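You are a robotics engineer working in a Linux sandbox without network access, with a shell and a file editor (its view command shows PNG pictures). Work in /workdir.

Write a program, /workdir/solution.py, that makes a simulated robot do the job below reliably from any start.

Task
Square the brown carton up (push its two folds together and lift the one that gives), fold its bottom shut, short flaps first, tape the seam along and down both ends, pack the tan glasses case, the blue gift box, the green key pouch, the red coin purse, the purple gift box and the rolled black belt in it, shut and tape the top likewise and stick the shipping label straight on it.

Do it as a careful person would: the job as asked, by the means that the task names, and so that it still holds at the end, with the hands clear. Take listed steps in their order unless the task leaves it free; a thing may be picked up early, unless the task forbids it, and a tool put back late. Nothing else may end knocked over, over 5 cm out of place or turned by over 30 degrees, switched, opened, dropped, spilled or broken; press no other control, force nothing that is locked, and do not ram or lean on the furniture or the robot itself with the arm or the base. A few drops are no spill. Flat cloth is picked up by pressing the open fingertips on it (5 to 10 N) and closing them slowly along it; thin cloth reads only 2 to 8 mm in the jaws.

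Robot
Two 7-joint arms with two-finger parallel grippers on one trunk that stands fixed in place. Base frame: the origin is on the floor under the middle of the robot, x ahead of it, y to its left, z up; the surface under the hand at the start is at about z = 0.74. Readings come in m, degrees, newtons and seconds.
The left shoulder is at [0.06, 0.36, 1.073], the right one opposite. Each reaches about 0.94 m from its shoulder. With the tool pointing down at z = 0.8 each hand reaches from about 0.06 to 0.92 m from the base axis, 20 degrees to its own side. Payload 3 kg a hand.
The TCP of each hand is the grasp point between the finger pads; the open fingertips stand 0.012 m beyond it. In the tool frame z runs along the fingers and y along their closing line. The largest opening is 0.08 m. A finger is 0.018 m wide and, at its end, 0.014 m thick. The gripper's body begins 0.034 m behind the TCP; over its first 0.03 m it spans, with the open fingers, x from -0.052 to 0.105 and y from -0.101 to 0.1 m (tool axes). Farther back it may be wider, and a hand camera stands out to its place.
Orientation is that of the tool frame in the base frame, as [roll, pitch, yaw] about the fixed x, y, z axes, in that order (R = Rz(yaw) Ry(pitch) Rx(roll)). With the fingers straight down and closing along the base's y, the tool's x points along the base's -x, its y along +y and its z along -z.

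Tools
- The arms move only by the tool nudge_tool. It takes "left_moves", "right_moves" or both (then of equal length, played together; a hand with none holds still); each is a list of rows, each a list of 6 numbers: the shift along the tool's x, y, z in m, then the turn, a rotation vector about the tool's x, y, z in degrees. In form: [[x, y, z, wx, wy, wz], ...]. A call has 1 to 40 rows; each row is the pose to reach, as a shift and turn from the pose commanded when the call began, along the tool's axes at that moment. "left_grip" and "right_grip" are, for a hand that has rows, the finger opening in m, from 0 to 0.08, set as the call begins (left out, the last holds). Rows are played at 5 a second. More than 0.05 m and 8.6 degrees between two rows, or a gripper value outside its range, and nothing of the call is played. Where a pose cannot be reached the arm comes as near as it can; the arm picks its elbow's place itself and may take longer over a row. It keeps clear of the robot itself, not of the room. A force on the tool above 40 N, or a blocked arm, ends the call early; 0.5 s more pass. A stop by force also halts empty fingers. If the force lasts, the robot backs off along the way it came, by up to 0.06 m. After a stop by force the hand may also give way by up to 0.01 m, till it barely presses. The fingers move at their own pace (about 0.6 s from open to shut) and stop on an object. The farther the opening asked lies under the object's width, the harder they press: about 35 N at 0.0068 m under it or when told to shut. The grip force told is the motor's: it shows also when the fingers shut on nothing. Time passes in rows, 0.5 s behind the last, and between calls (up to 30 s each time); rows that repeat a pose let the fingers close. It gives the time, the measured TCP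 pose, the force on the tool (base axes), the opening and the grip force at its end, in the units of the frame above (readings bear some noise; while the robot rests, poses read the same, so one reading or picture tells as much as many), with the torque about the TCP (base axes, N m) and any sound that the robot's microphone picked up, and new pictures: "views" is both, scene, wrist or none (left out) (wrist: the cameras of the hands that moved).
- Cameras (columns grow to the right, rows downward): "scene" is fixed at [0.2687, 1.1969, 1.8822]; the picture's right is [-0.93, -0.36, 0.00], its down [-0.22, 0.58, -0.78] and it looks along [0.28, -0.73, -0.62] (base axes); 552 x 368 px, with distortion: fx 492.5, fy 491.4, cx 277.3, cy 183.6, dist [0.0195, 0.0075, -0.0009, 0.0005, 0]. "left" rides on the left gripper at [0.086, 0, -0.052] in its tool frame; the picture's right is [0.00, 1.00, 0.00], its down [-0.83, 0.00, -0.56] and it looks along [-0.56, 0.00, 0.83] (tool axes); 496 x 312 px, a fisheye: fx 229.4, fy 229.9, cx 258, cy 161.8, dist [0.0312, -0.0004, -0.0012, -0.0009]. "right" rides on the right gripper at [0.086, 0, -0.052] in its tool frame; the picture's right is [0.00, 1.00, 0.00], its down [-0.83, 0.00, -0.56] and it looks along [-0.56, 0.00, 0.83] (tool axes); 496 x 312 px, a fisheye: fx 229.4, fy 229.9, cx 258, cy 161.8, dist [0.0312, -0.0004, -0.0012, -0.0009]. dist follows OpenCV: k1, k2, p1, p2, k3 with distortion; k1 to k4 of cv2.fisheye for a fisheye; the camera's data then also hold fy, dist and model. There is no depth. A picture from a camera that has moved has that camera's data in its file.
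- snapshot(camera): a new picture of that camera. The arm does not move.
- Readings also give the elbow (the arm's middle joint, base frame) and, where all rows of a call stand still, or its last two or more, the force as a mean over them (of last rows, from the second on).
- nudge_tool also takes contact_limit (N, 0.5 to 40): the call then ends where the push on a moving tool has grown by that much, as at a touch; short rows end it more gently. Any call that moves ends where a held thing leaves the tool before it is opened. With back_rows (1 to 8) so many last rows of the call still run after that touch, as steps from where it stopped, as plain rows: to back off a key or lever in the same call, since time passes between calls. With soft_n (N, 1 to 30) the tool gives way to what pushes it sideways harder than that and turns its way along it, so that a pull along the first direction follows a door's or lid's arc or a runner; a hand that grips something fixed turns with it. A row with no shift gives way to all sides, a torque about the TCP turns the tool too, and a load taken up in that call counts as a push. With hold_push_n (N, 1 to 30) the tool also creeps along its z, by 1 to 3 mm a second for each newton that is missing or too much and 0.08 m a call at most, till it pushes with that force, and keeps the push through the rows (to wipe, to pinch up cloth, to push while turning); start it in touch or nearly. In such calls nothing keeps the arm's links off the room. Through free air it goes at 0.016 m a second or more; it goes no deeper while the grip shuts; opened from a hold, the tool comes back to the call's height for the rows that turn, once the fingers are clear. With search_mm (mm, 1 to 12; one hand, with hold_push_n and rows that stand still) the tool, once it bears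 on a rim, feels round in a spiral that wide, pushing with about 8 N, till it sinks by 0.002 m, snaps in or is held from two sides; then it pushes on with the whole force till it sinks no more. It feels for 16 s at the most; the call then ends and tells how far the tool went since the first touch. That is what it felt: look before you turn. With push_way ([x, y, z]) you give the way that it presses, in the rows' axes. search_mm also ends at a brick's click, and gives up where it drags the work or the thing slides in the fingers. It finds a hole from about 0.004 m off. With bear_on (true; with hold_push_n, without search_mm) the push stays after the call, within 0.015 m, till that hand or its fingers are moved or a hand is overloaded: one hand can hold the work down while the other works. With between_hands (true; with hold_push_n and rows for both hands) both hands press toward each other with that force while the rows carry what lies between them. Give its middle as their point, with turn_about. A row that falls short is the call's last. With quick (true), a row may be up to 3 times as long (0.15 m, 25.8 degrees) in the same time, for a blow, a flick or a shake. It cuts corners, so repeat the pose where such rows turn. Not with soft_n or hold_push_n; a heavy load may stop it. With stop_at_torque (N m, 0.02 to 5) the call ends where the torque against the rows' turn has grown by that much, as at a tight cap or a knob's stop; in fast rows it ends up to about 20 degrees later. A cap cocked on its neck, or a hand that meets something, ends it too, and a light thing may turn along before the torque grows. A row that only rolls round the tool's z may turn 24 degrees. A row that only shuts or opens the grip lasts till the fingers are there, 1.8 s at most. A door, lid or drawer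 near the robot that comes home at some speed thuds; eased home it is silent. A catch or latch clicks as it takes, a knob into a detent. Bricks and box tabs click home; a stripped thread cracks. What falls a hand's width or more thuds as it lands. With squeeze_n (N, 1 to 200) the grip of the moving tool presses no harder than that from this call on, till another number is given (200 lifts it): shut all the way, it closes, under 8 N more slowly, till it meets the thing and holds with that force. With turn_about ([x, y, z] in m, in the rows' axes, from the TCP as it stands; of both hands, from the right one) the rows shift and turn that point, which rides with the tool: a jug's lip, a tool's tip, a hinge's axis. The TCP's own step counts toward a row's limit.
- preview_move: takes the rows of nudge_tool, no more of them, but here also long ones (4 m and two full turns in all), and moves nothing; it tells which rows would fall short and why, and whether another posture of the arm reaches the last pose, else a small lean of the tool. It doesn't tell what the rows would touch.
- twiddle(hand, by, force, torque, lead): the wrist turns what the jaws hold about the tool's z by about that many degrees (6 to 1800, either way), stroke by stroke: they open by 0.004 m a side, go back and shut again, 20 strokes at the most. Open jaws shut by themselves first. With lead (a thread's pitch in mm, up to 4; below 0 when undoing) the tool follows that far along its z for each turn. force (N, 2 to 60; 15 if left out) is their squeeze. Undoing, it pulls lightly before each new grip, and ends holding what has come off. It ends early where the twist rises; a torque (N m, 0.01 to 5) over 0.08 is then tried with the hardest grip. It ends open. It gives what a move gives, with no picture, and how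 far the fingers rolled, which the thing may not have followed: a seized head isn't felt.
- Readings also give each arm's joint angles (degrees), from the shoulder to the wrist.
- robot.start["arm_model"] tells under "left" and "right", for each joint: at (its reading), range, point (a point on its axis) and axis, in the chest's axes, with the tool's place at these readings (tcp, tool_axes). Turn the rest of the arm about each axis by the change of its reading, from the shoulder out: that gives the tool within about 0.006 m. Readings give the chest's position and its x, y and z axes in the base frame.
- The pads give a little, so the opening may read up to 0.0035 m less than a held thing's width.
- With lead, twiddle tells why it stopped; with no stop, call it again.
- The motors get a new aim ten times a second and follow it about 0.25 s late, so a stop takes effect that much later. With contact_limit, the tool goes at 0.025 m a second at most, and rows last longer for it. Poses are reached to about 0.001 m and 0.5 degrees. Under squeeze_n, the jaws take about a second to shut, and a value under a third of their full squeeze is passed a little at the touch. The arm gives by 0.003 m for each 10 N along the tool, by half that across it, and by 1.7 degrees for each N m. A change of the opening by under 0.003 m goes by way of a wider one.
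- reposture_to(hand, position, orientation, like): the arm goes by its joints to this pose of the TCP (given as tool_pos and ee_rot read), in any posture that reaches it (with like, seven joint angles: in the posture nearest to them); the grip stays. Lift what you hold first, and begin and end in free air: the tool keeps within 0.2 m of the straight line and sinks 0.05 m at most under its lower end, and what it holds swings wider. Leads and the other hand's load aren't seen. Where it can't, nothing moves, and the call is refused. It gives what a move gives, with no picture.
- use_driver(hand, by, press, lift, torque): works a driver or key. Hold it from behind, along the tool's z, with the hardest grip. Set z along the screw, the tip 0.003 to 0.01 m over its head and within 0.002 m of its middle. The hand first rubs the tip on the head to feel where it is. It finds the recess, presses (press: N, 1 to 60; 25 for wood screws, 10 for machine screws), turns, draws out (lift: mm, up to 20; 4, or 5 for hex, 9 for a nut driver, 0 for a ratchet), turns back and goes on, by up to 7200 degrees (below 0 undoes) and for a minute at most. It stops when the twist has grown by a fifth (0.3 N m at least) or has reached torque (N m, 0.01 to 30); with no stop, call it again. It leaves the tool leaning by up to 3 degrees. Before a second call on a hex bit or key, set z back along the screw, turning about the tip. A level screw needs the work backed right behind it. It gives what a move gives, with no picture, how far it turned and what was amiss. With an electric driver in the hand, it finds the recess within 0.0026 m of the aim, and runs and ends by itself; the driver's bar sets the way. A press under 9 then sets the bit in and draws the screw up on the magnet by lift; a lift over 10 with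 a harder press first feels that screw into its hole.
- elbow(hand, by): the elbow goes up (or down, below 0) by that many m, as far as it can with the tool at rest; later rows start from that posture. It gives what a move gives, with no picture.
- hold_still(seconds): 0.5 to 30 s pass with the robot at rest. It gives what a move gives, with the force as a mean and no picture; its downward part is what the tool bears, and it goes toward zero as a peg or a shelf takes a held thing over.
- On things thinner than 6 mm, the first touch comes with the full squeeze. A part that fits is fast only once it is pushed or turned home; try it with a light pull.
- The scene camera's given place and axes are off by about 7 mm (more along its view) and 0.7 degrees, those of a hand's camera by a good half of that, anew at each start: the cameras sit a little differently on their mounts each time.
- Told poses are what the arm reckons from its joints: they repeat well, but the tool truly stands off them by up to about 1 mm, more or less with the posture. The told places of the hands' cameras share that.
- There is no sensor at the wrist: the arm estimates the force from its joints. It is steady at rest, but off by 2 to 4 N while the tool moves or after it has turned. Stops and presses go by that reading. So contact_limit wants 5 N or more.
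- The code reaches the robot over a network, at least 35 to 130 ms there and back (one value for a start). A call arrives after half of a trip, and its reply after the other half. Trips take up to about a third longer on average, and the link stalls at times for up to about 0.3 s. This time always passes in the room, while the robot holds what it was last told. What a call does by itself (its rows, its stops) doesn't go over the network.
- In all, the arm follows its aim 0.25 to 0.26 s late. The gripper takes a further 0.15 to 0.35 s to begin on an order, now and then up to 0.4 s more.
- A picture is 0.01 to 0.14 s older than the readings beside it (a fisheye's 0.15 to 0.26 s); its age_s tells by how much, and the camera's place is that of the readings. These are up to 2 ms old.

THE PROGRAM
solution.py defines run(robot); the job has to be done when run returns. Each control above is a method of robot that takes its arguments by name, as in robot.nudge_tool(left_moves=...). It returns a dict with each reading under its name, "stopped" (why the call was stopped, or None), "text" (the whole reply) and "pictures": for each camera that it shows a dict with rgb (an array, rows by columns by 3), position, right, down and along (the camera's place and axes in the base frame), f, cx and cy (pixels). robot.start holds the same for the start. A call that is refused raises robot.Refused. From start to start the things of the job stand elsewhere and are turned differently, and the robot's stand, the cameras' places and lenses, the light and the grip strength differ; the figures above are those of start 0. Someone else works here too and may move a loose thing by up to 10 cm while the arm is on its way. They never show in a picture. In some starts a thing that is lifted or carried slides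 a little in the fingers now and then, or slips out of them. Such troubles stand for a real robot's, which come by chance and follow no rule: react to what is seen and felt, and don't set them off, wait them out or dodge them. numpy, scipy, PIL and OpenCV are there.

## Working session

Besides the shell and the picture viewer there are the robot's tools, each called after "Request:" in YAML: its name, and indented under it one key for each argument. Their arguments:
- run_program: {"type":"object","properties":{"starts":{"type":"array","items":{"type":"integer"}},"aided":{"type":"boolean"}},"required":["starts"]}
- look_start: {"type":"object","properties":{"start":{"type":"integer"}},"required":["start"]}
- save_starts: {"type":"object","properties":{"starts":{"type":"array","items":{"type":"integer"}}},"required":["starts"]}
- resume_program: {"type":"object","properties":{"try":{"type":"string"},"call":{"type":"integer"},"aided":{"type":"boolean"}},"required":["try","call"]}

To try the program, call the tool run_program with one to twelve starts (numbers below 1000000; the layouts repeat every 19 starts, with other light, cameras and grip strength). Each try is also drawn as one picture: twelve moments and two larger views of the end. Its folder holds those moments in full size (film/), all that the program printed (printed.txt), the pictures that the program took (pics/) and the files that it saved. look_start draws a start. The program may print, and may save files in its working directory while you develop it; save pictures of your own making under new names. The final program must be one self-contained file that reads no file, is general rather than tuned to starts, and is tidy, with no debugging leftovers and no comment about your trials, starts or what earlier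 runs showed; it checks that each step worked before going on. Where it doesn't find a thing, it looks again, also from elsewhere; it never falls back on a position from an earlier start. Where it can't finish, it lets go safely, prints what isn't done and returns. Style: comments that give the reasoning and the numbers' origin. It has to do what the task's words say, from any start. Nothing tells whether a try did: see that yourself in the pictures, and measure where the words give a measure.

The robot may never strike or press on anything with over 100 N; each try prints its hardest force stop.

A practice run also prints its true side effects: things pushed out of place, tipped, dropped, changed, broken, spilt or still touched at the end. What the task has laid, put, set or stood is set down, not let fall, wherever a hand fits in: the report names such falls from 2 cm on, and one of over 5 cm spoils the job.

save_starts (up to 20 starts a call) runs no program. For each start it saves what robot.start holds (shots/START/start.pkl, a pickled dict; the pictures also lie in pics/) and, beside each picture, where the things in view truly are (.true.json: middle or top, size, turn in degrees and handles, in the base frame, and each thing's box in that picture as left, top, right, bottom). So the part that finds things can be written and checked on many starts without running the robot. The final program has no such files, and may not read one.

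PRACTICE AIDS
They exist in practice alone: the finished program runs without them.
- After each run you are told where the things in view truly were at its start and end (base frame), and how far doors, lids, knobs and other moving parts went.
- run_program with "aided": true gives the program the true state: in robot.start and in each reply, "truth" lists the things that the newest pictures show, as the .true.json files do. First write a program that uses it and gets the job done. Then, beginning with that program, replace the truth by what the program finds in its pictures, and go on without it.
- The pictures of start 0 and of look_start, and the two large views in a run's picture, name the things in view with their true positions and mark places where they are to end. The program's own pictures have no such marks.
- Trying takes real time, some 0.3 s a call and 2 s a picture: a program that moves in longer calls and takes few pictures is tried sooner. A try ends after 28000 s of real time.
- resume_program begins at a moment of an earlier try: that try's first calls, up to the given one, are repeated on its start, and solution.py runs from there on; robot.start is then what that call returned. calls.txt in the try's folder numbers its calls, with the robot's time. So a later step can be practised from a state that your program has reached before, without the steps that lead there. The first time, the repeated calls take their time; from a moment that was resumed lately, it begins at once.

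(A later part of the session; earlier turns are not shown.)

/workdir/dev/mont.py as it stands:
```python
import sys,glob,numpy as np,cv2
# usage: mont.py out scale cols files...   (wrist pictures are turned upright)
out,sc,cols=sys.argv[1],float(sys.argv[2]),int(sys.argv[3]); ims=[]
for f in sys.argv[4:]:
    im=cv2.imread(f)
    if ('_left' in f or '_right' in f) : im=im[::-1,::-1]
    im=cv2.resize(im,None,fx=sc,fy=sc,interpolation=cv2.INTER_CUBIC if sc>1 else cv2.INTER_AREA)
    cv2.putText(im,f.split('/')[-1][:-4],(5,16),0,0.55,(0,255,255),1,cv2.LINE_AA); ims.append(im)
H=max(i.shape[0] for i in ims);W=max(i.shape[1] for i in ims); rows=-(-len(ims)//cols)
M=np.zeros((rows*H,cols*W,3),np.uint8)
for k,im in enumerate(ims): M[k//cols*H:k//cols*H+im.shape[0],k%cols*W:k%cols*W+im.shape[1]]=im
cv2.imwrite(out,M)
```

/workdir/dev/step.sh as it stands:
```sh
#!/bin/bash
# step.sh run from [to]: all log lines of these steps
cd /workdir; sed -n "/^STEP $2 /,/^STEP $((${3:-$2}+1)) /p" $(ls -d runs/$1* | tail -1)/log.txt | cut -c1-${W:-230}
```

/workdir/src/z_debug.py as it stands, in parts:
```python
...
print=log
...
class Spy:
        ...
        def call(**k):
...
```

Request:
run_program:
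  starts: [153,161,155,169]
  aided: true

```text
start 153: the program ran to its end; ended at 1002 s after 429 calls; force stops 2, the hardest at 40 N; side effects: none; picture: runs/063_start153/film.png
truly, at the start (base frame, m): tan glasses case middle [0.614, 0.364, 0.756], turned -32.0 degrees; brown carton inside top [0.686, 0.086, 0.828], turned -88.0 degrees; blue gift box middle [0.786, -0.384, 0.751], turned 0.0 degrees; green key pouch middle [0.627, -0.434, 0.751], turned 93.0 degrees; red coin purse middle [0.825, 0.293, 0.752], turned -173.0 degrees; purple gift box middle [0.922, -0.465, 0.754], turned -127.0 degrees; rolled black belt middle [0.628, 0.246, 0.755], turned -6.0 degrees; shipping label middle [0.79, 0.422, 0.815], turned -105.0 degrees; brown carton back bottom flap middle [0.643, -0.085, 0.752], turned to 0.0 degrees (shut 90.0, open 0.0); brown carton left bottom flap middle [0.64, 0.12, 0.749], turned to 0.0 degrees (shut 90.0, open 0.0); red tape gun middle [0.731, -0.266, 0.769], turned -4.0 degrees; brown carton back wall middle [0.737, -0.082, 0.752], turned to 178.0 degrees (shut 90.0, open 0.0); brown carton front bottom flap middle [0.637, 0.084, 0.742], turned to 0.0 degrees (shut 90.0, open 0.0); brown carton left wall middle [0.73, 0.123, 0.749], turned to 2.0 degrees (shut 90.0, open 0.0); brown carton back top flap middle [0.831, -0.078, 0.752], turned to 0.0 degrees (shut 90.0, open 0.0); label feeder middle [0.816, 0.415, 0.777], turned -105.0 degrees
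truly, at the end (base frame, m): brown carton middle [0.635, -0.087, 0.876], turned -11.0 degrees; tan glasses case middle [0.614, 0.364, 0.756], turned -32.0 degrees; brown carton inside top [0.651, -0.002, 0.921], turned -11.0 degrees; blue gift box middle [0.786, -0.384, 0.751], turned 0.0 degrees; green key pouch middle [0.627, -0.434, 0.751], turned 93.0 degrees; red coin purse middle [0.857, 0.21, 0.752], turned -177.0 degrees; purple gift box middle [0.922, -0.465, 0.754], turned -127.0 degrees; rolled black belt middle [0.659, 0.445, 0.755], turned 33.0 degrees; shipping label middle [0.79, 0.422, 0.815], turned -105.0 degrees; brown carton front bottom flap middle [0.643, -0.045, 0.927], turned to 90.2 degrees (shut 90.0, open 0.0); red tape gun middle [0.727, -0.284, 0.769], turned -1.0 degrees; brown carton back wall middle [0.674, 0.082, 0.876], turned to 92.2 degrees (shut 90.0, open 0.0); brown carton back bottom flap middle [0.666, 0.04, 0.927], turned to 90.2 degrees (shut 90.0, open 0.0); label feeder middle [0.816, 0.415, 0.777], turned -105.0 degrees; brown carton left bottom flap middle [0.577, 0.011, 0.923], turned to 90.0 degrees (shut 90.0, open 0.0); brown carton left wall middle [0.535, 0.021, 0.876], turned to 87.8 degrees (shut 90.0, open 0.0)
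truly, parts that move: brown carton back bottom flap turns from 90 (shut) to 0 (open) degrees: 0 at the start, 0 to 90.2 on the way, 90.2 at the end; brown carton left bottom flap turns from 90 (shut) to 0 (open) degrees: 0 at the start, 0 to 148.4 on the way, 90 at the end; brown carton back wall turns from 90 (shut) to 0 (open) degrees: 178 at the start, 48.1 to 178 on the way, 92.2 at the end; brown carton front bottom flap turns from 90 (shut) to 0 (open) degrees: 0 at the start, 0 to 90.3 on the way, 90.2 at the end; brown carton left wall turns from 90 (shut) to 0 (open) degrees: 2 at the start, 2 to 131.9 on the way, 87.8 at the end; brown carton back top flap turns from 90 (shut) to 0 (open) degrees: 0 at the start, 0 to 1.8 on the way, 1.5 at the end; brown carton left top flap turns from 90 (shut) to 0 (open) degrees: 0 at the start, 0 to 0 on the way, 0 at the end; brown carton front top flap turns from 90 (shut) to 0 (open) degrees: 0 at the start, 0 to 1.6 on the way, 1 at the end

start 161: the program ran to its end; ended at 715 s after 286 calls; force stops 0; side effects: none; picture: runs/063_start161/film.png
truly, at the start (base frame, m): brown carton middle [0.668, 0.137, 0.742], turned -95.0 degrees; tan glasses case middle [0.744, 0.478, 0.756], turned 60.0 degrees; brown carton inside top [0.624, 0.141, 0.828], turned -95.0 degrees; blue gift box middle [0.792, -0.396, 0.751], turned 83.0 degrees; green key pouch middle [0.67, -0.42, 0.751], turned -43.0 degrees; red coin purse middle [0.912, 0.235, 0.752], turned 1.0 degrees; purple gift box middle [0.931, -0.327, 0.754], turned -76.0 degrees; rolled black belt middle [0.623, 0.406, 0.755], turned -162.0 degrees; shipping label middle [0.853, 0.395, 0.815], turned -93.0 degrees; brown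 carton back bottom flap middle [0.56, -0.024, 0.752], turned to 0.0 degrees (shut 90.0, open 0.0); brown carton back wall middle [0.654, -0.032, 0.752], turned to 178.0 degrees (shut 90.0, open 0.0); brown carton left bottom flap middle [0.582, 0.18, 0.749], turned to 0.0 degrees (shut 90.0, open 0.0); red tape gun middle [0.722, -0.231, 0.769], turned -4.0 degrees; brown carton front bottom flap middle [0.575, 0.145, 0.742], turned to 0.0 degrees (shut 90.0, open 0.0); brown carton back top flap middle [0.747, -0.04, 0.752], turned to 0.0 degrees (shut 90.0, open 0.0); brown carton left wall middle [0.671, 0.172, 0.749], turned to 2.0 degrees (shut 90.0, open 0.0)
truly, at the end (base frame, m): brown carton middle [0.664, -0.074, 0.876], turned -2.0 degrees; tan glasses case middle [0.744, 0.478, 0.756], turned 60.0 degrees; brown carton inside top [0.666, 0.013, 0.921], turned -2.0 degrees; blue gift box middle [0.792, -0.396, 0.751], turned 83.0 degrees; green key pouch middle [0.67, -0.42, 0.751], turned -43.0 degrees; red coin purse middle [0.875, 0.218, 0.752], turned 2.0 degrees; purple gift box middle [0.931, -0.327, 0.754], turned -76.0 degrees; rolled black belt middle [0.623, 0.406, 0.755], turned -162.0 degrees; shipping label middle [0.853, 0.395, 0.815], turned -93.0 degrees; brown carton back wall middle [0.675, 0.099, 0.876], turned to 92.1 degrees (shut 90.0, open 0.0); brown carton back bottom flap middle [0.674, 0.056, 0.927], turned to 89.9 degrees (shut 90.0, open 0.0); red tape gun middle [0.713, -0.221, 0.769], turned -3.0 degrees; brown carton front bottom flap middle [0.665, -0.031, 0.927], turned to 90.1 degrees (shut 90.0, open 0.0); brown carton left bottom flap middle [0.591, 0.013, 0.923], turned to 90.9 degrees (shut 90.0, open 0.0); brown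 carton left wall middle [0.548, 0.016, 0.876], turned to 87.9 degrees (shut 90.0, open 0.0); brown carton back top flap middle [0.675, 0.1, 0.783], turned to -0.8 degrees (shut 90.0, open 0.0)
truly, parts that move: brown carton back bottom flap turns from 90 (shut) to 0 (open) degrees: 0 at the start, 0 to 90 on the way, 89.9 at the end; brown carton back wall turns from 90 (shut) to 0 (open) degrees: 178 at the start, 48.4 to 178 on the way, 92.1 at the end; brown carton left bottom flap turns from 90 (shut) to 0 (open) degrees: 0 at the start, 0 to 149.8 on the way, 90.9 at the end; brown carton front bottom flap turns from 90 (shut) to 0 (open) degrees: 0 at the start, 0 to 90.3 on the way, 90.1 at the end; brown carton back top flap turns from 90 (shut) to 0 (open) degrees: 0 at the start, -1.5 to 2.2 on the way, -0.8 at the end; brown carton left wall turns from 90 (shut) to 0 (open) degrees: 2 at the start, 2 to 131.6 on the way, 87.9 at the end; brown carton left top flap turns from 90 (shut) to 0 (open) degrees: 0 at the start, 0 to 0 on the way, -0 at the end; brown carton front top flap turns from 90 (shut) to 0 (open) degrees: 0 at the start, 0 to 1.3 on the way, 1.1 at the end

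start 155: the program ran to its end; ended at 961 s after 397 calls; force stops 0; side effects: none; picture: runs/063_start155/film.png
truly, at the start (base frame, m): brown carton middle [0.738, 0.035, 0.742], turned -90.0 degrees; tan glasses case middle [0.579, 0.37, 0.756], turned 104.0 degrees; brown carton inside top [0.693, 0.035, 0.828], turned -90.0 degrees; blue gift box middle [0.787, -0.57, 0.751], turned 24.0 degrees; green key pouch middle [0.662, -0.498, 0.751], turned -73.0 degrees; red coin purse middle [0.751, 0.237, 0.752], turned -62.0 degrees; purple gift box middle [0.914, -0.513, 0.754], turned -142.0 degrees; rolled black belt middle [0.689, 0.413, 0.755], turned 122.0 degrees; shipping label middle [0.848, 0.3, 0.815], turned -90.0 degrees; brown carton back bottom flap middle [0.644, -0.135, 0.752], turned to 0.0 degrees (shut 90.0, open 0.0); brown carton right bottom flap middle [0.648, -0.17, 0.745], turned to -0.0 degrees (shut 90.0, open 0.0); brown carton left bottom flap middle [0.648, 0.07, 0.749], turned to 0.0 degrees (shut 90.0, open 0.0); brown carton back wall middle [0.738, -0.135, 0.752], turned to 178.0 degrees (shut 90.0, open 0.0); brown carton front bottom flap middle [0.644, 0.035, 0.742], turned to 0.0 degrees (shut 90.0, open 0.0); brown carton left wall middle [0.738, 0.07, 0.749], turned to 2.0 degrees (shut 90.0, open 0.0); label feeder middle [0.874, 0.3, 0.777], turned -90.0 degrees
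truly, at the end (base frame, m): brown carton middle [0.641, -0.084, 0.876], turned -9.0 degrees; tan glasses case middle [0.579, 0.37, 0.756], turned 104.0 degrees; brown carton inside top [0.655, 0.001, 0.921], turned -9.0 degrees; blue gift box middle [0.787, -0.57, 0.751], turned 24.0 degrees; green key pouch middle [0.662, -0.498, 0.751], turned -73.0 degrees; red coin purse middle [0.681, 0.277, 0.752], turned -61.0 degrees; purple gift box middle [0.914, -0.513, 0.754], turned -142.0 degrees; rolled black belt middle [0.689, 0.413, 0.755], turned 122.0 degrees; shipping label middle [0.848, 0.3, 0.815], turned -90.0 degrees; brown carton back wall middle [0.675, 0.086, 0.876], turned to 92.2 degrees (shut 90.0, open 0.0); red tape gun middle [0.745, -0.345, 0.769], turned 2.0 degrees; brown carton front bottom flap middle [0.648, -0.042, 0.927], turned to 90.2 degrees (shut 90.0, open 0.0); brown carton back bottom flap middle [0.668, 0.044, 0.927], turned to 90.1 degrees (shut 90.0, open 0.0); brown carton left bottom flap middle [0.58, 0.012, 0.922], turned to 91.4 degrees (shut 90.0, open 0.0); brown carton left wall middle [0.538, 0.021, 0.876], turned to 87.8 degrees (shut 90.0, open 0.0); brown carton front top flap middle [0.641, -0.084, 0.783], turned to 0.8 degrees (shut 90.0, open 0.0)
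truly, parts that move: brown carton back bottom flap turns from 90 (shut) to 0 (open) degrees: 0 at the start, 0 to 90.2 on the way, 90.1 at the end; brown carton right bottom flap turns from 90 (shut) to 0 (open) degrees: -0 at the start, -0 to 149.7 on the way, 90.7 at the end; brown carton left bottom flap turns from 90 (shut) to 0 (open) degrees: 0 at the start, 0 to 150.7 on the way, 91.4 at the end; brown carton back wall turns from 90 (shut) to 0 (open) degrees: 178 at the start, 48.6 to 178 on the way, 92.2 at the end; brown carton front bottom flap turns from 90 (shut) to 0 (open) degrees: 0 at the start, 0 to 90.3 on the way, 90.2 at the end; brown carton left wall turns from 90 (shut) to 0 (open) degrees: 2 at the start, 2 to 131.4 on the way, 87.8 at the end; brown carton back top flap turns from 90 (shut) to 0 (open) degrees: 0 at the start, 0 to 1.7 on the way, 1.1 at the end; brown carton left top flap turns from 90 (shut) to 0 (open) degrees: 0 at the start, 0 to 0 on the way, -0 at the end

start 169: the program ran to its end; ended at 674 s after 247 calls; force stops 0; side effects: none; picture: runs/063_start169/film.png
truly, at the start (base frame, m): brown carton middle [0.707, 0.202, 0.742], turned -95.0 degrees; tan glasses case middle [0.674, 0.571, 0.756], turned -76.0 degrees; brown carton inside top [0.662, 0.206, 0.828], turned -95.0 degrees; blue gift box middle [0.893, -0.335, 0.751], turned 131.0 degrees; green key pouch middle [0.629, -0.357, 0.751], turned 39.0 degrees; red coin purse middle [0.938, 0.274, 0.752], turned -107.0 degrees; purple gift box middle [0.747, -0.323, 0.754], turned -83.0 degrees; rolled black belt middle [0.69, 0.435, 0.755], turned -145.0 degrees; shipping label middle [0.857, 0.453, 0.815], turned -75.0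 degrees; brown carton left bottom flap middle [0.62, 0.245, 0.749], turned to 0.0 degrees (shut 90.0, open 0.0); brown carton front bottom flap middle [0.613, 0.21, 0.742], turned to 0.0 degrees (shut 90.0, open 0.0); brown carton left wall middle [0.71, 0.237, 0.749], turned to 2.0 degrees (shut 90.0, open 0.0); brown carton back bottom flap middle [0.599, 0.041, 0.752], turned to 0.0 degrees (shut 90.0, open 0.0); brown carton left top flap middle [0.799, 0.229, 0.749], turned to 0.0 degrees (shut 90.0, open 0.0); brown carton front top flap middle [0.8, 0.194, 0.742], turned to 0.0 degrees (shut 90.0, open 0.0); brown carton back wall middle [0.692, 0.033, 0.752], turned to 178.0 degrees (shut 90.0, open 0.0)
truly, at the end (base frame, m): brown carton middle [0.62, -0.031, 0.876], turned -12.0 degrees; tan glasses case middle [0.674, 0.571, 0.756], turned -76.0 degrees; brown carton inside top [0.638, 0.054, 0.921], turned -12.0 degrees; blue gift box middle [0.893, -0.335, 0.751], turned 131.0 degrees; green key pouch middle [0.629, -0.357, 0.751], turned 39.0 degrees; red coin purse middle [0.843, 0.265, 0.752], turned -107.0 degrees; purple gift box middle [0.747, -0.323, 0.754], turned -83.0 degrees; rolled black belt middle [0.69, 0.435, 0.755], turned -145.0 degrees; shipping label middle [0.857, 0.453, 0.815], turned -75.0 degrees; brown carton back bottom flap middle [0.656, 0.104, 0.953], turned to 53.2 degrees (shut 90.0, open 0.0); brown carton back wall middle [0.663, 0.138, 0.876], turned to 92.3 degrees (shut 90.0, open 0.0); brown carton left bottom flap middle [0.564, 0.069, 0.923], turned to 91.0 degrees (shut 90.0, open 0.0); brown carton left wall middle [0.522, 0.079, 0.876], turned to 87.7 degrees (shut 90.0, open 0.0); brown carton back top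 flap middle [0.663, 0.137, 0.783], turned to 1.4 degrees (shut 90.0, open 0.0); brown carton front bottom flap middle [0.627, 0.003, 0.953], turned to 53.0 degrees (shut 90.0, open 0.0); brown carton right bottom flap middle [0.719, 0.039, 0.923], turned to 91.0 degrees (shut 90.0, open 0.0)
truly, parts that move: brown carton left bottom flap turns from 90 (shut) to 0 (open) degrees: 0 at the start, 0 to 149.8 on the way, 91 at the end; brown carton front bottom flap turns from 90 (shut) to 0 (open) degrees: 0 at the start, 0 to 89.6 on the way, 53 at the end; brown carton left wall turns from 90 (shut) to 0 (open) degrees: 2 at the start, 2 to 131.6 on the way, 87.7 at the end; brown carton back bottom flap turns from 90 (shut) to 0 (open) degrees: 0 at the start, 0 to 90 on the way, 53.2 at the end; brown carton left top flap turns from 90 (shut) to 0 (open) degrees: 0 at the start, 0 to 0 on the way, -0 at the end; brown carton front top flap turns from 90 (shut) to 0 (open) degrees: 0 at the start, 0 to 1.6 on the way, 0.8 at the end; brown carton back wall turns from 90 (shut) to 0 (open) degrees: 178 at the start, 48.4 to 178 on the way, 92.3 at the end; brown carton back top flap turns from 90 (shut) to 0 (open) degrees: 0 at the start, 0 to 1.6 on the way, 1.4 at the end
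```

```bash
cd /workdir; dev/s.sh
```

```text
## runs/063_start153
STEP 1 make room round the carton @9
   c17 t53 |L 632 249 783 F-1,0,2 w4  STOP stopped in row 3 (left hand): the force on the tool passed its limit at 40 N (the readings are from after the stop); the commanded pose is now the measured one
  TROUBLE a move was stopped: stopped in row 3 (left hand): the force on the tool passed its limit at 40 N (the readings are from after the stop); the commanded pose is now the measured one
STEP 1 make room round the carton @26
   c35 t85 |L 646 257 783 F-2,1,0 w3  STOP stopped in row 6 (left hand): the force on the tool passed its limit at 40 N (the readings are from after the stop); the commanded pose is now the measured one
  TROUBLE a move was stopped: stopped in row 6 (left hand): the force on the tool passed its limit at 40 N (the readings are from after the stop); the commanded pose is now the measured one
STEP 1 make room round the carton @45
  TROUBLE the hand felt nothing where it was to press
STEP 1 make room round the carton @96
  LOC red (856 211 3.2) err(-1 1 0) off 93 f0.00 s0.88 f1.00
STEP 7 tape the bottom @160
  LOC carton (652 -1 -13.9) err(6 -1 -2) off 4 f0.85
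  TAPE -0.42 0.52 0.50 1.02
  TROUBLE no tape is seen on the far wall
  LOC carton (652 -2 -13.5) err(6 -2 -2) off 1 f0.84
STEP 7 tape the bottom @224
  LOC carton (652 -2 -13.6) err(6 -2 -2) off 0 f0.86
  LOC carton (653 -2 -13.0) err(6 -1 -1) off 2 f0.87
  TAPE -0.42 0.57 0.51 1.02
  TROUBLE no tape is seen on the far wall
  LOC carton (652 -2 -13.2) err(5 -1 -1) off 1 f0.87
STEP 7 tape the bottom @287
  LOC carton (653 -2 -13.2) err(6 -1 -1) off 1 f0.84
  LOC carton (656 -3 -12.3) err(6 -2 -1) off 4 f0.87
  TAPE -0.42 0.52 0.50 1.00
  TROUBLE no tape is seen on the far wall
  LOC carton (656 -3 -12.3) err(6 -2 -1) off 0 f0.87
STEP 7 tape the bottom @350
  LOC carton (655 -3 -12.0) err(5 -2 -1) off 1 f0.88
  LOC carton (656 -3 -11.9) err(5 -1 -1) off 1 f0.87
  TAPE -0.42 0.53 0.50 1.00
  TROUBLE no tape is seen on the far wall
  LOC carton (657 -3 -11.9) err(6 -1 -1) off 0 f0.86
STEP 7 tape the bottom @412
  LOC carton (657 -3 -11.6) err(6 -1 -1) off 0 f0.88
   c428 t998 |R 696 -282 819 F-3,-2,0 w0  STOP stopped in row 1 (right hand): the held thing left the tool; the commanded pose is now the measured one
  TROUBLE the load slipped out of the fingers
  Not done: tape the bottom; turn the carton over; spread the long top flaps; turn the carton for packing; spread the short top flaps; pack the blue gift box; pack the red coin purse; pack the green key pouch; pack the tan glasses c
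  END @429
## runs/063_start155
  TAPE -0.42 0.56 0.55 1.01
STEP 7 tape the bottom @82
  TROUBLE no tape is seen on the far wall
  TAPE -0.42 0.50 0.55 0.98
STEP 7 tape the bottom @146
  TROUBLE no tape is seen on the far wall
  TAPE -0.42 0.50 0.56 1.03
STEP 7 tape the bottom @210
  TROUBLE no tape is seen on the far wall
  TAPE -0.42 0.48 0.54 1.02
STEP 7 tape the bottom @274
  TROUBLE no tape is seen on the far wall
  TAPE -0.42 0.53 0.54 1.00
STEP 7 tape the bottom @337
  TROUBLE no tape is seen on the far wall
  Not done: tape the bottom; turn the carton over; spread the long top flaps; turn the carton for packing; spread the short top flaps; pack the blue gift box; pack the red coin purse; pack the green key pouch; pack the tan glasses c
  END @397
## runs/063_start161
  TAPE -0.41 0.49 0.56 1.07
STEP 7 tape the bottom @84
  TROUBLE no tape is seen on the far wall
STEP 7 tape the bottom @148
  TROUBLE no tape came off the roll on the near wall
  LOC carton (670 16 -2.2) err(4 3 -1) off 33 f0.91
STEP 7 tape the bottom @205
   c223 t579 |R 855 -11 1126 F-1,-3,-8 w22 T0.2,0.1,-0.0 w21.9  SHORT right hand out of reach, approached as far as the arm can: row 6 (row 6: the arm is stretched; short by 0.021 m and 0.0 degrees)
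  TROUBLE a hand could not reach its pose
   c224 t580 |R 855 -11 1127 F-1,-3,-7 w22 T0.1,0.2,-0.2 w21.9  SHORT right hand out of reach, approached as far as the arm can: row 1 (row 1: the arm is stretched; short by 0.009 m and 0.0 degrees)
STEP 7 tape the bottom @233
   c251 t639 |R 855 -11 1127 F-1,-2,-5 w22 T0.1,-0.2,-0.2 w21.9  SHORT right hand out of reach, approached as far as the arm can: row 6 (row 6: the arm is stretched; short by 0.021 m and 0.0 degrees)
  TROUBLE a hand could not reach its pose
   c252 t640 |R 856 -13 1128 F-3,0,-6 w22 T0.3,-0.1,-0.4 w21.9  SHORT right hand out of reach, approached as far as the arm can: row 1 (row 1: the arm is stretched; short by 0.009 m and 0.0 degrees)
STEP 7 tape the bottom @261
   c279 t698 |R 856 -14 1125 F-1,-1,-6 w22 T-0.0,0.1,-0.1 w21.9  SHORT right hand out of reach, approached as far as the arm can: row 6 (row 6: the arm is stretched; short by 0.024 m and 0.0 degrees)
  TROUBLE a hand could not reach its pose
   c280 t699 |R 857 -14 1126 F-1,-1,-7 w22 T0.0,0.1,-0.3 w21.9  SHORT right hand out of reach, approached as far as the arm can: row 1 (row 1: the arm is stretched; short by 0.009 m and 0.0 degrees)
  Not done: tape the bottom; turn the carton over; spread the long top flaps; turn the carton for packing; spread the short top flaps; pack the blue gift box; pack the red coin purse; pack the green key pouch; pack the tan glasses c
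  END @286
## runs/063_start169
STEP 7 tape the bottom @111
  droop 44.0
  TROUBLE the tape gun has turned in the fingers
  LOC carton (641 52 -12.1) err(2 1 -1) off 1 f0.65 s0.88 f0.67 f0.67 f0.67 f0.67
STEP 7 tape the bottom @138
  LOC carton (641 53 -13.0) off 1 f0.69 s0.88 f0.69 f0.69 f0.68 f0.61
  droop 19.9
  TROUBLE the tape gun has turned in the fingers
STEP 7 tape the bottom @166
  LOC carton (641 53 -13.1) off 1 f0.65 s0.89 f0.66 f0.65 f0.65 f0.23
  droop 61.1
  TROUBLE the tape gun has turned in the fingers
  LOC carton (641 54 -13.6) err(3 1 -2) off 2 f0.66 s0.89 f0.66 f0.66 f0.67 f0.25
STEP 7 tape the bottom @193
  LOC carton (641 54 -13.7) off 0 f0.66 s0.88 f0.67 f0.65 f0.62 f0.20 f0.19
  droop 23.8
  TROUBLE the tape gun has turned in the fingers
  LOC carton (641 55 -13.4) err(3 1 -1) off 1 f0.68 s0.88 f0.68 f0.67 f0.63 f0.24
STEP 7 tape the bottom @221
  LOC carton (641 55 -14.2) off 1 f0.66 s0.88 f0.66 f0.66 f0.66 f0.28
  droop 130.4
  TROUBLE the tape gun has turned in the fingers
  Not done: tape the bottom; turn the carton over; spread the long top flaps; turn the carton for packing; spread the short top flaps; pack the blue gift box; pack the red coin purse; pack the green key pouch; pack the tan glasses c
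  END @247
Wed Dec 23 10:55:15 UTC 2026
```

```bash
cd /workdir; sed -n '/^STEP 7 /,/^STEP 7.*@166/p' runs/063_start169/log.txt | grep -E ' w2[0-9]|droop|LOC tape' | cut -c1-120; echo; W=100 dev/step.sh 063_start153 1 | sed -n '1,12p;30,38p;48,66p'; ls runs/063_start169/pics | sed -n '30,60p' | tr '\n' ' '; ls runs/063_start155/pics | sed -n '25,42p' | tr '\n' ' '
```

```text
LOC tape (762 -183 -3.2) off 0 f0.96
 c122 t376 |R 762 -182 770 F0,0,1 w24 
 c123 t378 |R 774 -183 770 F-2,2,0 w24 
 c124 t379 |R 774 -184 769 F-2,2,1 w22 T-0.2,-0.2,0.1 w22.1 
 c126 t382 |R 774 -183 820 F0,0,-5 w22 T-0.1,0.2,-0.2 w21.9 
 c127 t390 |R 806 -208 1128 F1,1,-6 w22 T0.4,0.3,0.3 w21.9 
droop 44.0
 c129 t394 |R 766 -405 1150 F2,0,-5 w22 T0.3,0.3,0.2 w21.9 
 c130 t401 |R 764 -182 879 F0,1,-3 w22 T-0.1,0.2,0.1 w21.9 
 c131 t403 |R 765 -182 782 F0,1,-3 w22 T-0.2,0.1,0.1 w21.9 
 c132 t404 |R 766 -183 770 F-2,0,-1 w22 T-0.2,-0.4,0.0 w22.0 
LOC tape (759 -182 -2.8) off 4 f0.97
 c149 t441 |R 758 -184 769 F0,-1,1 w24 
 c150 t442 |R 771 -184 769 F-1,0,2 w24 
 c151 t443 |R 771 -184 769 F-1,-1,2 w22 T0.2,-0.1,0.1 w21.9 
 c153 t446 |R 770 -183 819 F1,-3,-5 w22 T0.3,0.3,0.1 w21.9 
 c154 t454 |R 807 -210 1127 F2,-4,-5 w22 T0.3,0.4,0.5 w21.9 
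droop 19.9
 c156 t460 |R 769 -407 1150 F1,-5,-4 w22 T0.2,0.5,0.2 w21.9 
 c157 t466 |R 762 -182 879 F1,-2,-4 w22 T0.0,0.4,0.1 w21.9 
 c158 t468 |R 762 -182 782 F0,-3,-3 w22 T0.3,0.2,0.0 w21.9 
 c159 t470 |R 761 -182 770 F0,1,-2 w22 T-0.2,0.0,-0.0 w21.9 
LOC tape (752 -180 -1.9) off 3 f0.97
 c204 t571 |R 753 -180 769 F0,0,0 w24 
 c205 t572 |R 765 -181 768 F-1,-2,1 w24 
 c206 t574 |R 765 -181 768 F1,-2,0 w22 T0.3,0.3,-0.2 w22.1 
 c208 t576 |R 765 -180 818 F1,-2,-4 w22 T0.2,0.4,-0.1 w21.9 
 c209 t584 |R 806 -211 1127 F3,-2,-5 w22 T0.5,0.2,0.5 w21.9 
droop 23.8
 c211 t589 |R 767 -409 1150 F4,-2,-6 w22 T0.4,0.4,0.4 w21.9 
 c212 t596 |R 755 -180 878 F-1,-1,-6 w22 T0.2,0.2,-0.0 w21.9 
 c213 t598 |R 757 -180 782 F0,-1,-5 w22 T0.0,0.3,-0.0 w21.9 
 c214 t600 |R 756 -180 770 F0,0,0 w22 T-0.2,-0.4,0.1 w22.0 
LOC tape (750 -179 -1.5) off 3 f0.97
 c232 t637 |R 749 -179 770 F0,0,1 w24 
 c233 t638 |R 761 -180 770 F0,0,2 w24 
 c234 t640 |R 761 -180 770 F1,0,2 w22 T0.0,-0.1,-0.2 w22.1 
 c236 t642 |R 761 -180 820 F0,-2,-5 w22 T0.1,0.0,-0.2 w21.9 
 c237 t650 |R 807 -212 1127 F2,-2,-4 w22 T0.2,0.3,0.2 w21.9 
droop 130.4
 c239 t655 |R 766 -409 1151 F2,-3,-3 w22 T0.0,0.4,0.1 w21.9 
 c240 t662 |R 751 -179 880 F-2,-2,-4 w22 T0.2,0.0,-0.1 w21.9 
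 c241 t664 |R 753 -179 781 F0,-2,-4 w22 T0.2,0.2,-0.1 w21.9 
 c242 t666 |R 754 -179 770 F-1,3,1 w22 T-0.5,-0.3,-0.1 w22.0 

STEP 1 make room round the carton @9
SHIFT rolled black belt left slide 724 299 740
 c10 t43 |L 560 380 1080 F0,0,0 w80 |R 561 -380 1080 F-1,0,-1 w80 
 c11 t46 |L 630 244 852 F-1,0,-1 w80 
LOC rolled (628 247 -10.3) err(-0 1 -0) off 3 f1.00
 c13 t48 |L 627 247 788 F-1,2,-2 w4 
 c14 t49 |L 627 247 788 F-1,2,-2 w4 
 c15 t51 |L 628 247 783 F0,1,3 w4 
 c16 t52 |L 628 247 783 F-1,2,6 w4 
 c17 t53 |L 632 249 783 F-1,0,2 w4  STOP stopped in row 3 (left hand): the force on the tool passed 
TROUBLE a move was stopped: stopped in row 3 (left hand): the force on the tool passed its limit at 
Trying to make room round the carton: a move was stopped: stopped in row 3 (left hand): the force on
 c34 t83 |L 626 246 783 F-4,1,7 w3 
 c35 t85 |L 646 257 783 F-2,1,0 w3  STOP stopped in row 6 (left hand): the force on the tool passed 
TROUBLE a move was stopped: stopped in row 6 (left hand): the force on the tool passed its limit at 
Trying to make room round the carton: a move was stopped: stopped in row 6 (left hand): the force on
 c36 t86 |L 628 246 783 F3,2,5 w3 
 c37 t87 |L 627 246 783 F2,2,3 w3 
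 c38 t88 |L 626 246 783 F1,1,2 w3 
 c39 t89 |L 626 246 788 F-1,2,-2 w3 
 c40 t90 |L 626 246 788 F0,0,-1 w3 
 c49 t114 |L 628 244 804 F-1,0,0 w74 
 c50 t117 |L 628 243 765 F0,-1,0 w74 
 c51 t118 |L 628 243 765 F0,-2,0 w55 
 c52 t120 |L 628 244 834 F0,0,-2 w55 
 c53 t123 |L 660 446 835 F1,1,0 w55 
 c54 t124 |L 660 445 784 F1,0,0 w55 
 c55 t125 |L 660 445 765 F2,0,-1 w55 
 c56 t126 |L 660 445 764 F4,0,-1 w74 
 c57 t128 |L 660 445 834 F0,0,-2 w74 
 c58 t129 |L 660 445 834 F1,0,-3 w80 
LOC rolled (661 447 30.0) err(2 2 -0) off 2 f0.95
 c60 t134 |L 705 195 1040 F1,0,-1 w80 |R 706 -186 1039 F-2,0,-6 w80 
LOC carton (735 4 1.8) err(1 1 -0) off 0 f0.89
 c63 t138 |L 730 113 823 F0,-2,-1 w80 |R 739 -108 826 F-3,2,-6 w80 
 c64 t140 |L 732 114 764 F-1,-1,4 w80 |R 738 -105 766 F-2,0,-3 w80 
 c65 t142 |L 616 144 764 F3,1,3 w80 |R 616 -75 766 F1,0,-2 w80 
 c66 t144 |L 615 144 824 F0,-2,-1 w80 |R 614 -75 827 F-1,0,-7 w80 
 c67 t147 |L 586 223 1041 F1,-1,-1 w80 |R 585 -154 1041 F-1,1,-6 w80 
LOC carton (620 33 0.9) err(1 1 -0) off 6 f0.91
042_left.png 048_left.json 048_left.png 060_left.json 060_left.png 064_left.json 064_left.png 075_left.json 075_left.png 078_left.json 078_left.png 079_right.json 079_right.png 098_left.json 098_left.png 099_right.json 099_right.png 108_left.json 108_left.png 109_right.json 109_right.png 117_left.json 117_left.png 118_right.json 118_right.png 129_left.json 129_left.png 130_right.json 130_right.png 139_left.json 139_left.png 024_right.json 024_right.png 030_left.json 030_left.png 041_left.json 041_left.png 044_left.json 044_left.png 045_right.json 045_right.png 067_left.json 067_left.png 068_right.json 068_right.png 077_left.json 077_left.png 078_right.json 078_right.png 
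```

```bash
cd /workdir; cat > dev/pics.py <<'EOF'
#!/usr/bin/env python3
# pics.py run call... -> picture files of these snapshot calls
import sys,glob,re
def pics(run):
    R=glob.glob('/workdir/runs/'+run+'*')[-1]
    calls=[int(re.match(r'\s*(\d+)',l)[1]) for l in open(R+'/calls.txt') if 'snapshot' in l]
    fs=[f for f in sorted(glob.glob(R+'/pics/*.png'),key=lambda f:int(f.split('/')[-1].split('_')[0])) if not f.split('/')[-1].startswith('000')]
    return dict(zip(calls,fs[-len(calls):]))
if __name__=='__main__':
    P=pics(sys.argv[1]); print(*([P[int(c)] for c in sys.argv[2:]] if sys.argv[2:] else P))
EOF
chmod +x dev/pics.py; sed -n 124,129p runs/063_start169/calls.txt | cut -c1-100; dev/pics.py 063_start155; python3 dev/mont.py v/a.png 1 3 $(dev/pics.py 063_start169 125 128 238) $(dev/pics.py 063_start155 96 99)
```

```text
124 379.1 s nudge_tool
125 379.1 s snapshot
126 381.5 s nudge_tool
127 389.5 s nudge_tool
128 389.6 s snapshot
129 394.5 s nudge_tool
2 3 5 6 8 9 11 12 18 19 23 32 34 35 50 51 58 59 66 67 76 77 84 85 90 96 99 136 137 139 140 145 146 148 149 154 160 163 201 202 204 205 209 210 212 213 218 224 227 265 266 268 269 273 274 276 277 282 288 291 328 329 331 332 336 337 339 340 345 351 354 391 392 394 395
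```

View /workdir/v/a.png

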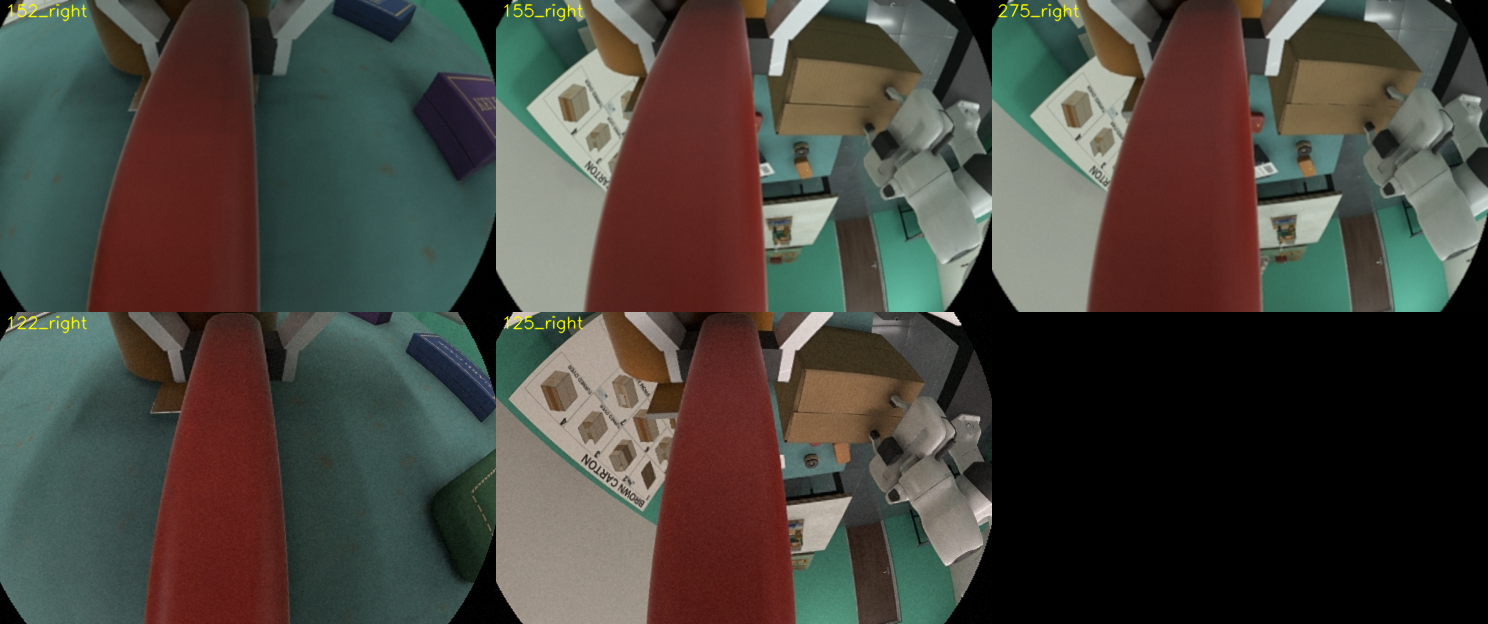

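```bash
cd /workdir; grep -B14 'TROUBLE the hand felt' runs/063_start153/log.txt | cut -c1-90; sed -n '/^STEP 1.*@96/,/^STEP 2/p' runs/063_start153/log.txt | grep -A16 SHIFT | cut -c1-80 | head -40; python3 dev/mont.py v/a.png 1 2 $(dev/pics.py 063_start155 139 140)
```

```text
SHIFT red coin purse left slide 826 243 740
 c70 t156 |L 559 380 1079 F1,-2,-3 w80 |R 560 -380 1080 F1,0,-1 w80 
 c71 t159 |L 826 294 846 F0,0,-2 w80 
LOC red (824 294 6.7) err(-1 1 -0) off 2 f1.00
 c73 t161 |L 824 294 782 F2,2,-4 w4 
 c74 t162 |L 824 294 782 F2,1,-4 w4 
 c75 t163 |L 824 294 776 F1,0,-2 w4 
 c76 t164 |L 824 294 775 F2,1,-2 w4 
 c77 t166 |L 824 294 774 F1,0,-2 w4 
 c78 t167 |L 824 294 773 F2,0,-3 w4 
 c79 t168 |L 824 294 772 F2,0,-2 w4 
 c80 t170 |L 824 294 771 F2,0,-2 w4 
 c81 t171 |L 824 294 770 F2,0,-1 w4 
 c82 t172 |L 824 294 769 F2,1,-2 w4 
TROUBLE the hand felt nothing where it was to press
SHIFT red coin purse left slide 842 226 740
 c107 t210 |L 560 380 1080 F1,0,-2 w80 |R 559 -380 1080 F-1,-1,-2 w80 
 c108 t214 |L 824 294 846 F2,0,-2 w80 
LOC red (856 211 3.2) err(-1 1 0) off 93 f0.00 s0.88 f1.00
STEP 2 square the carton up @109
```

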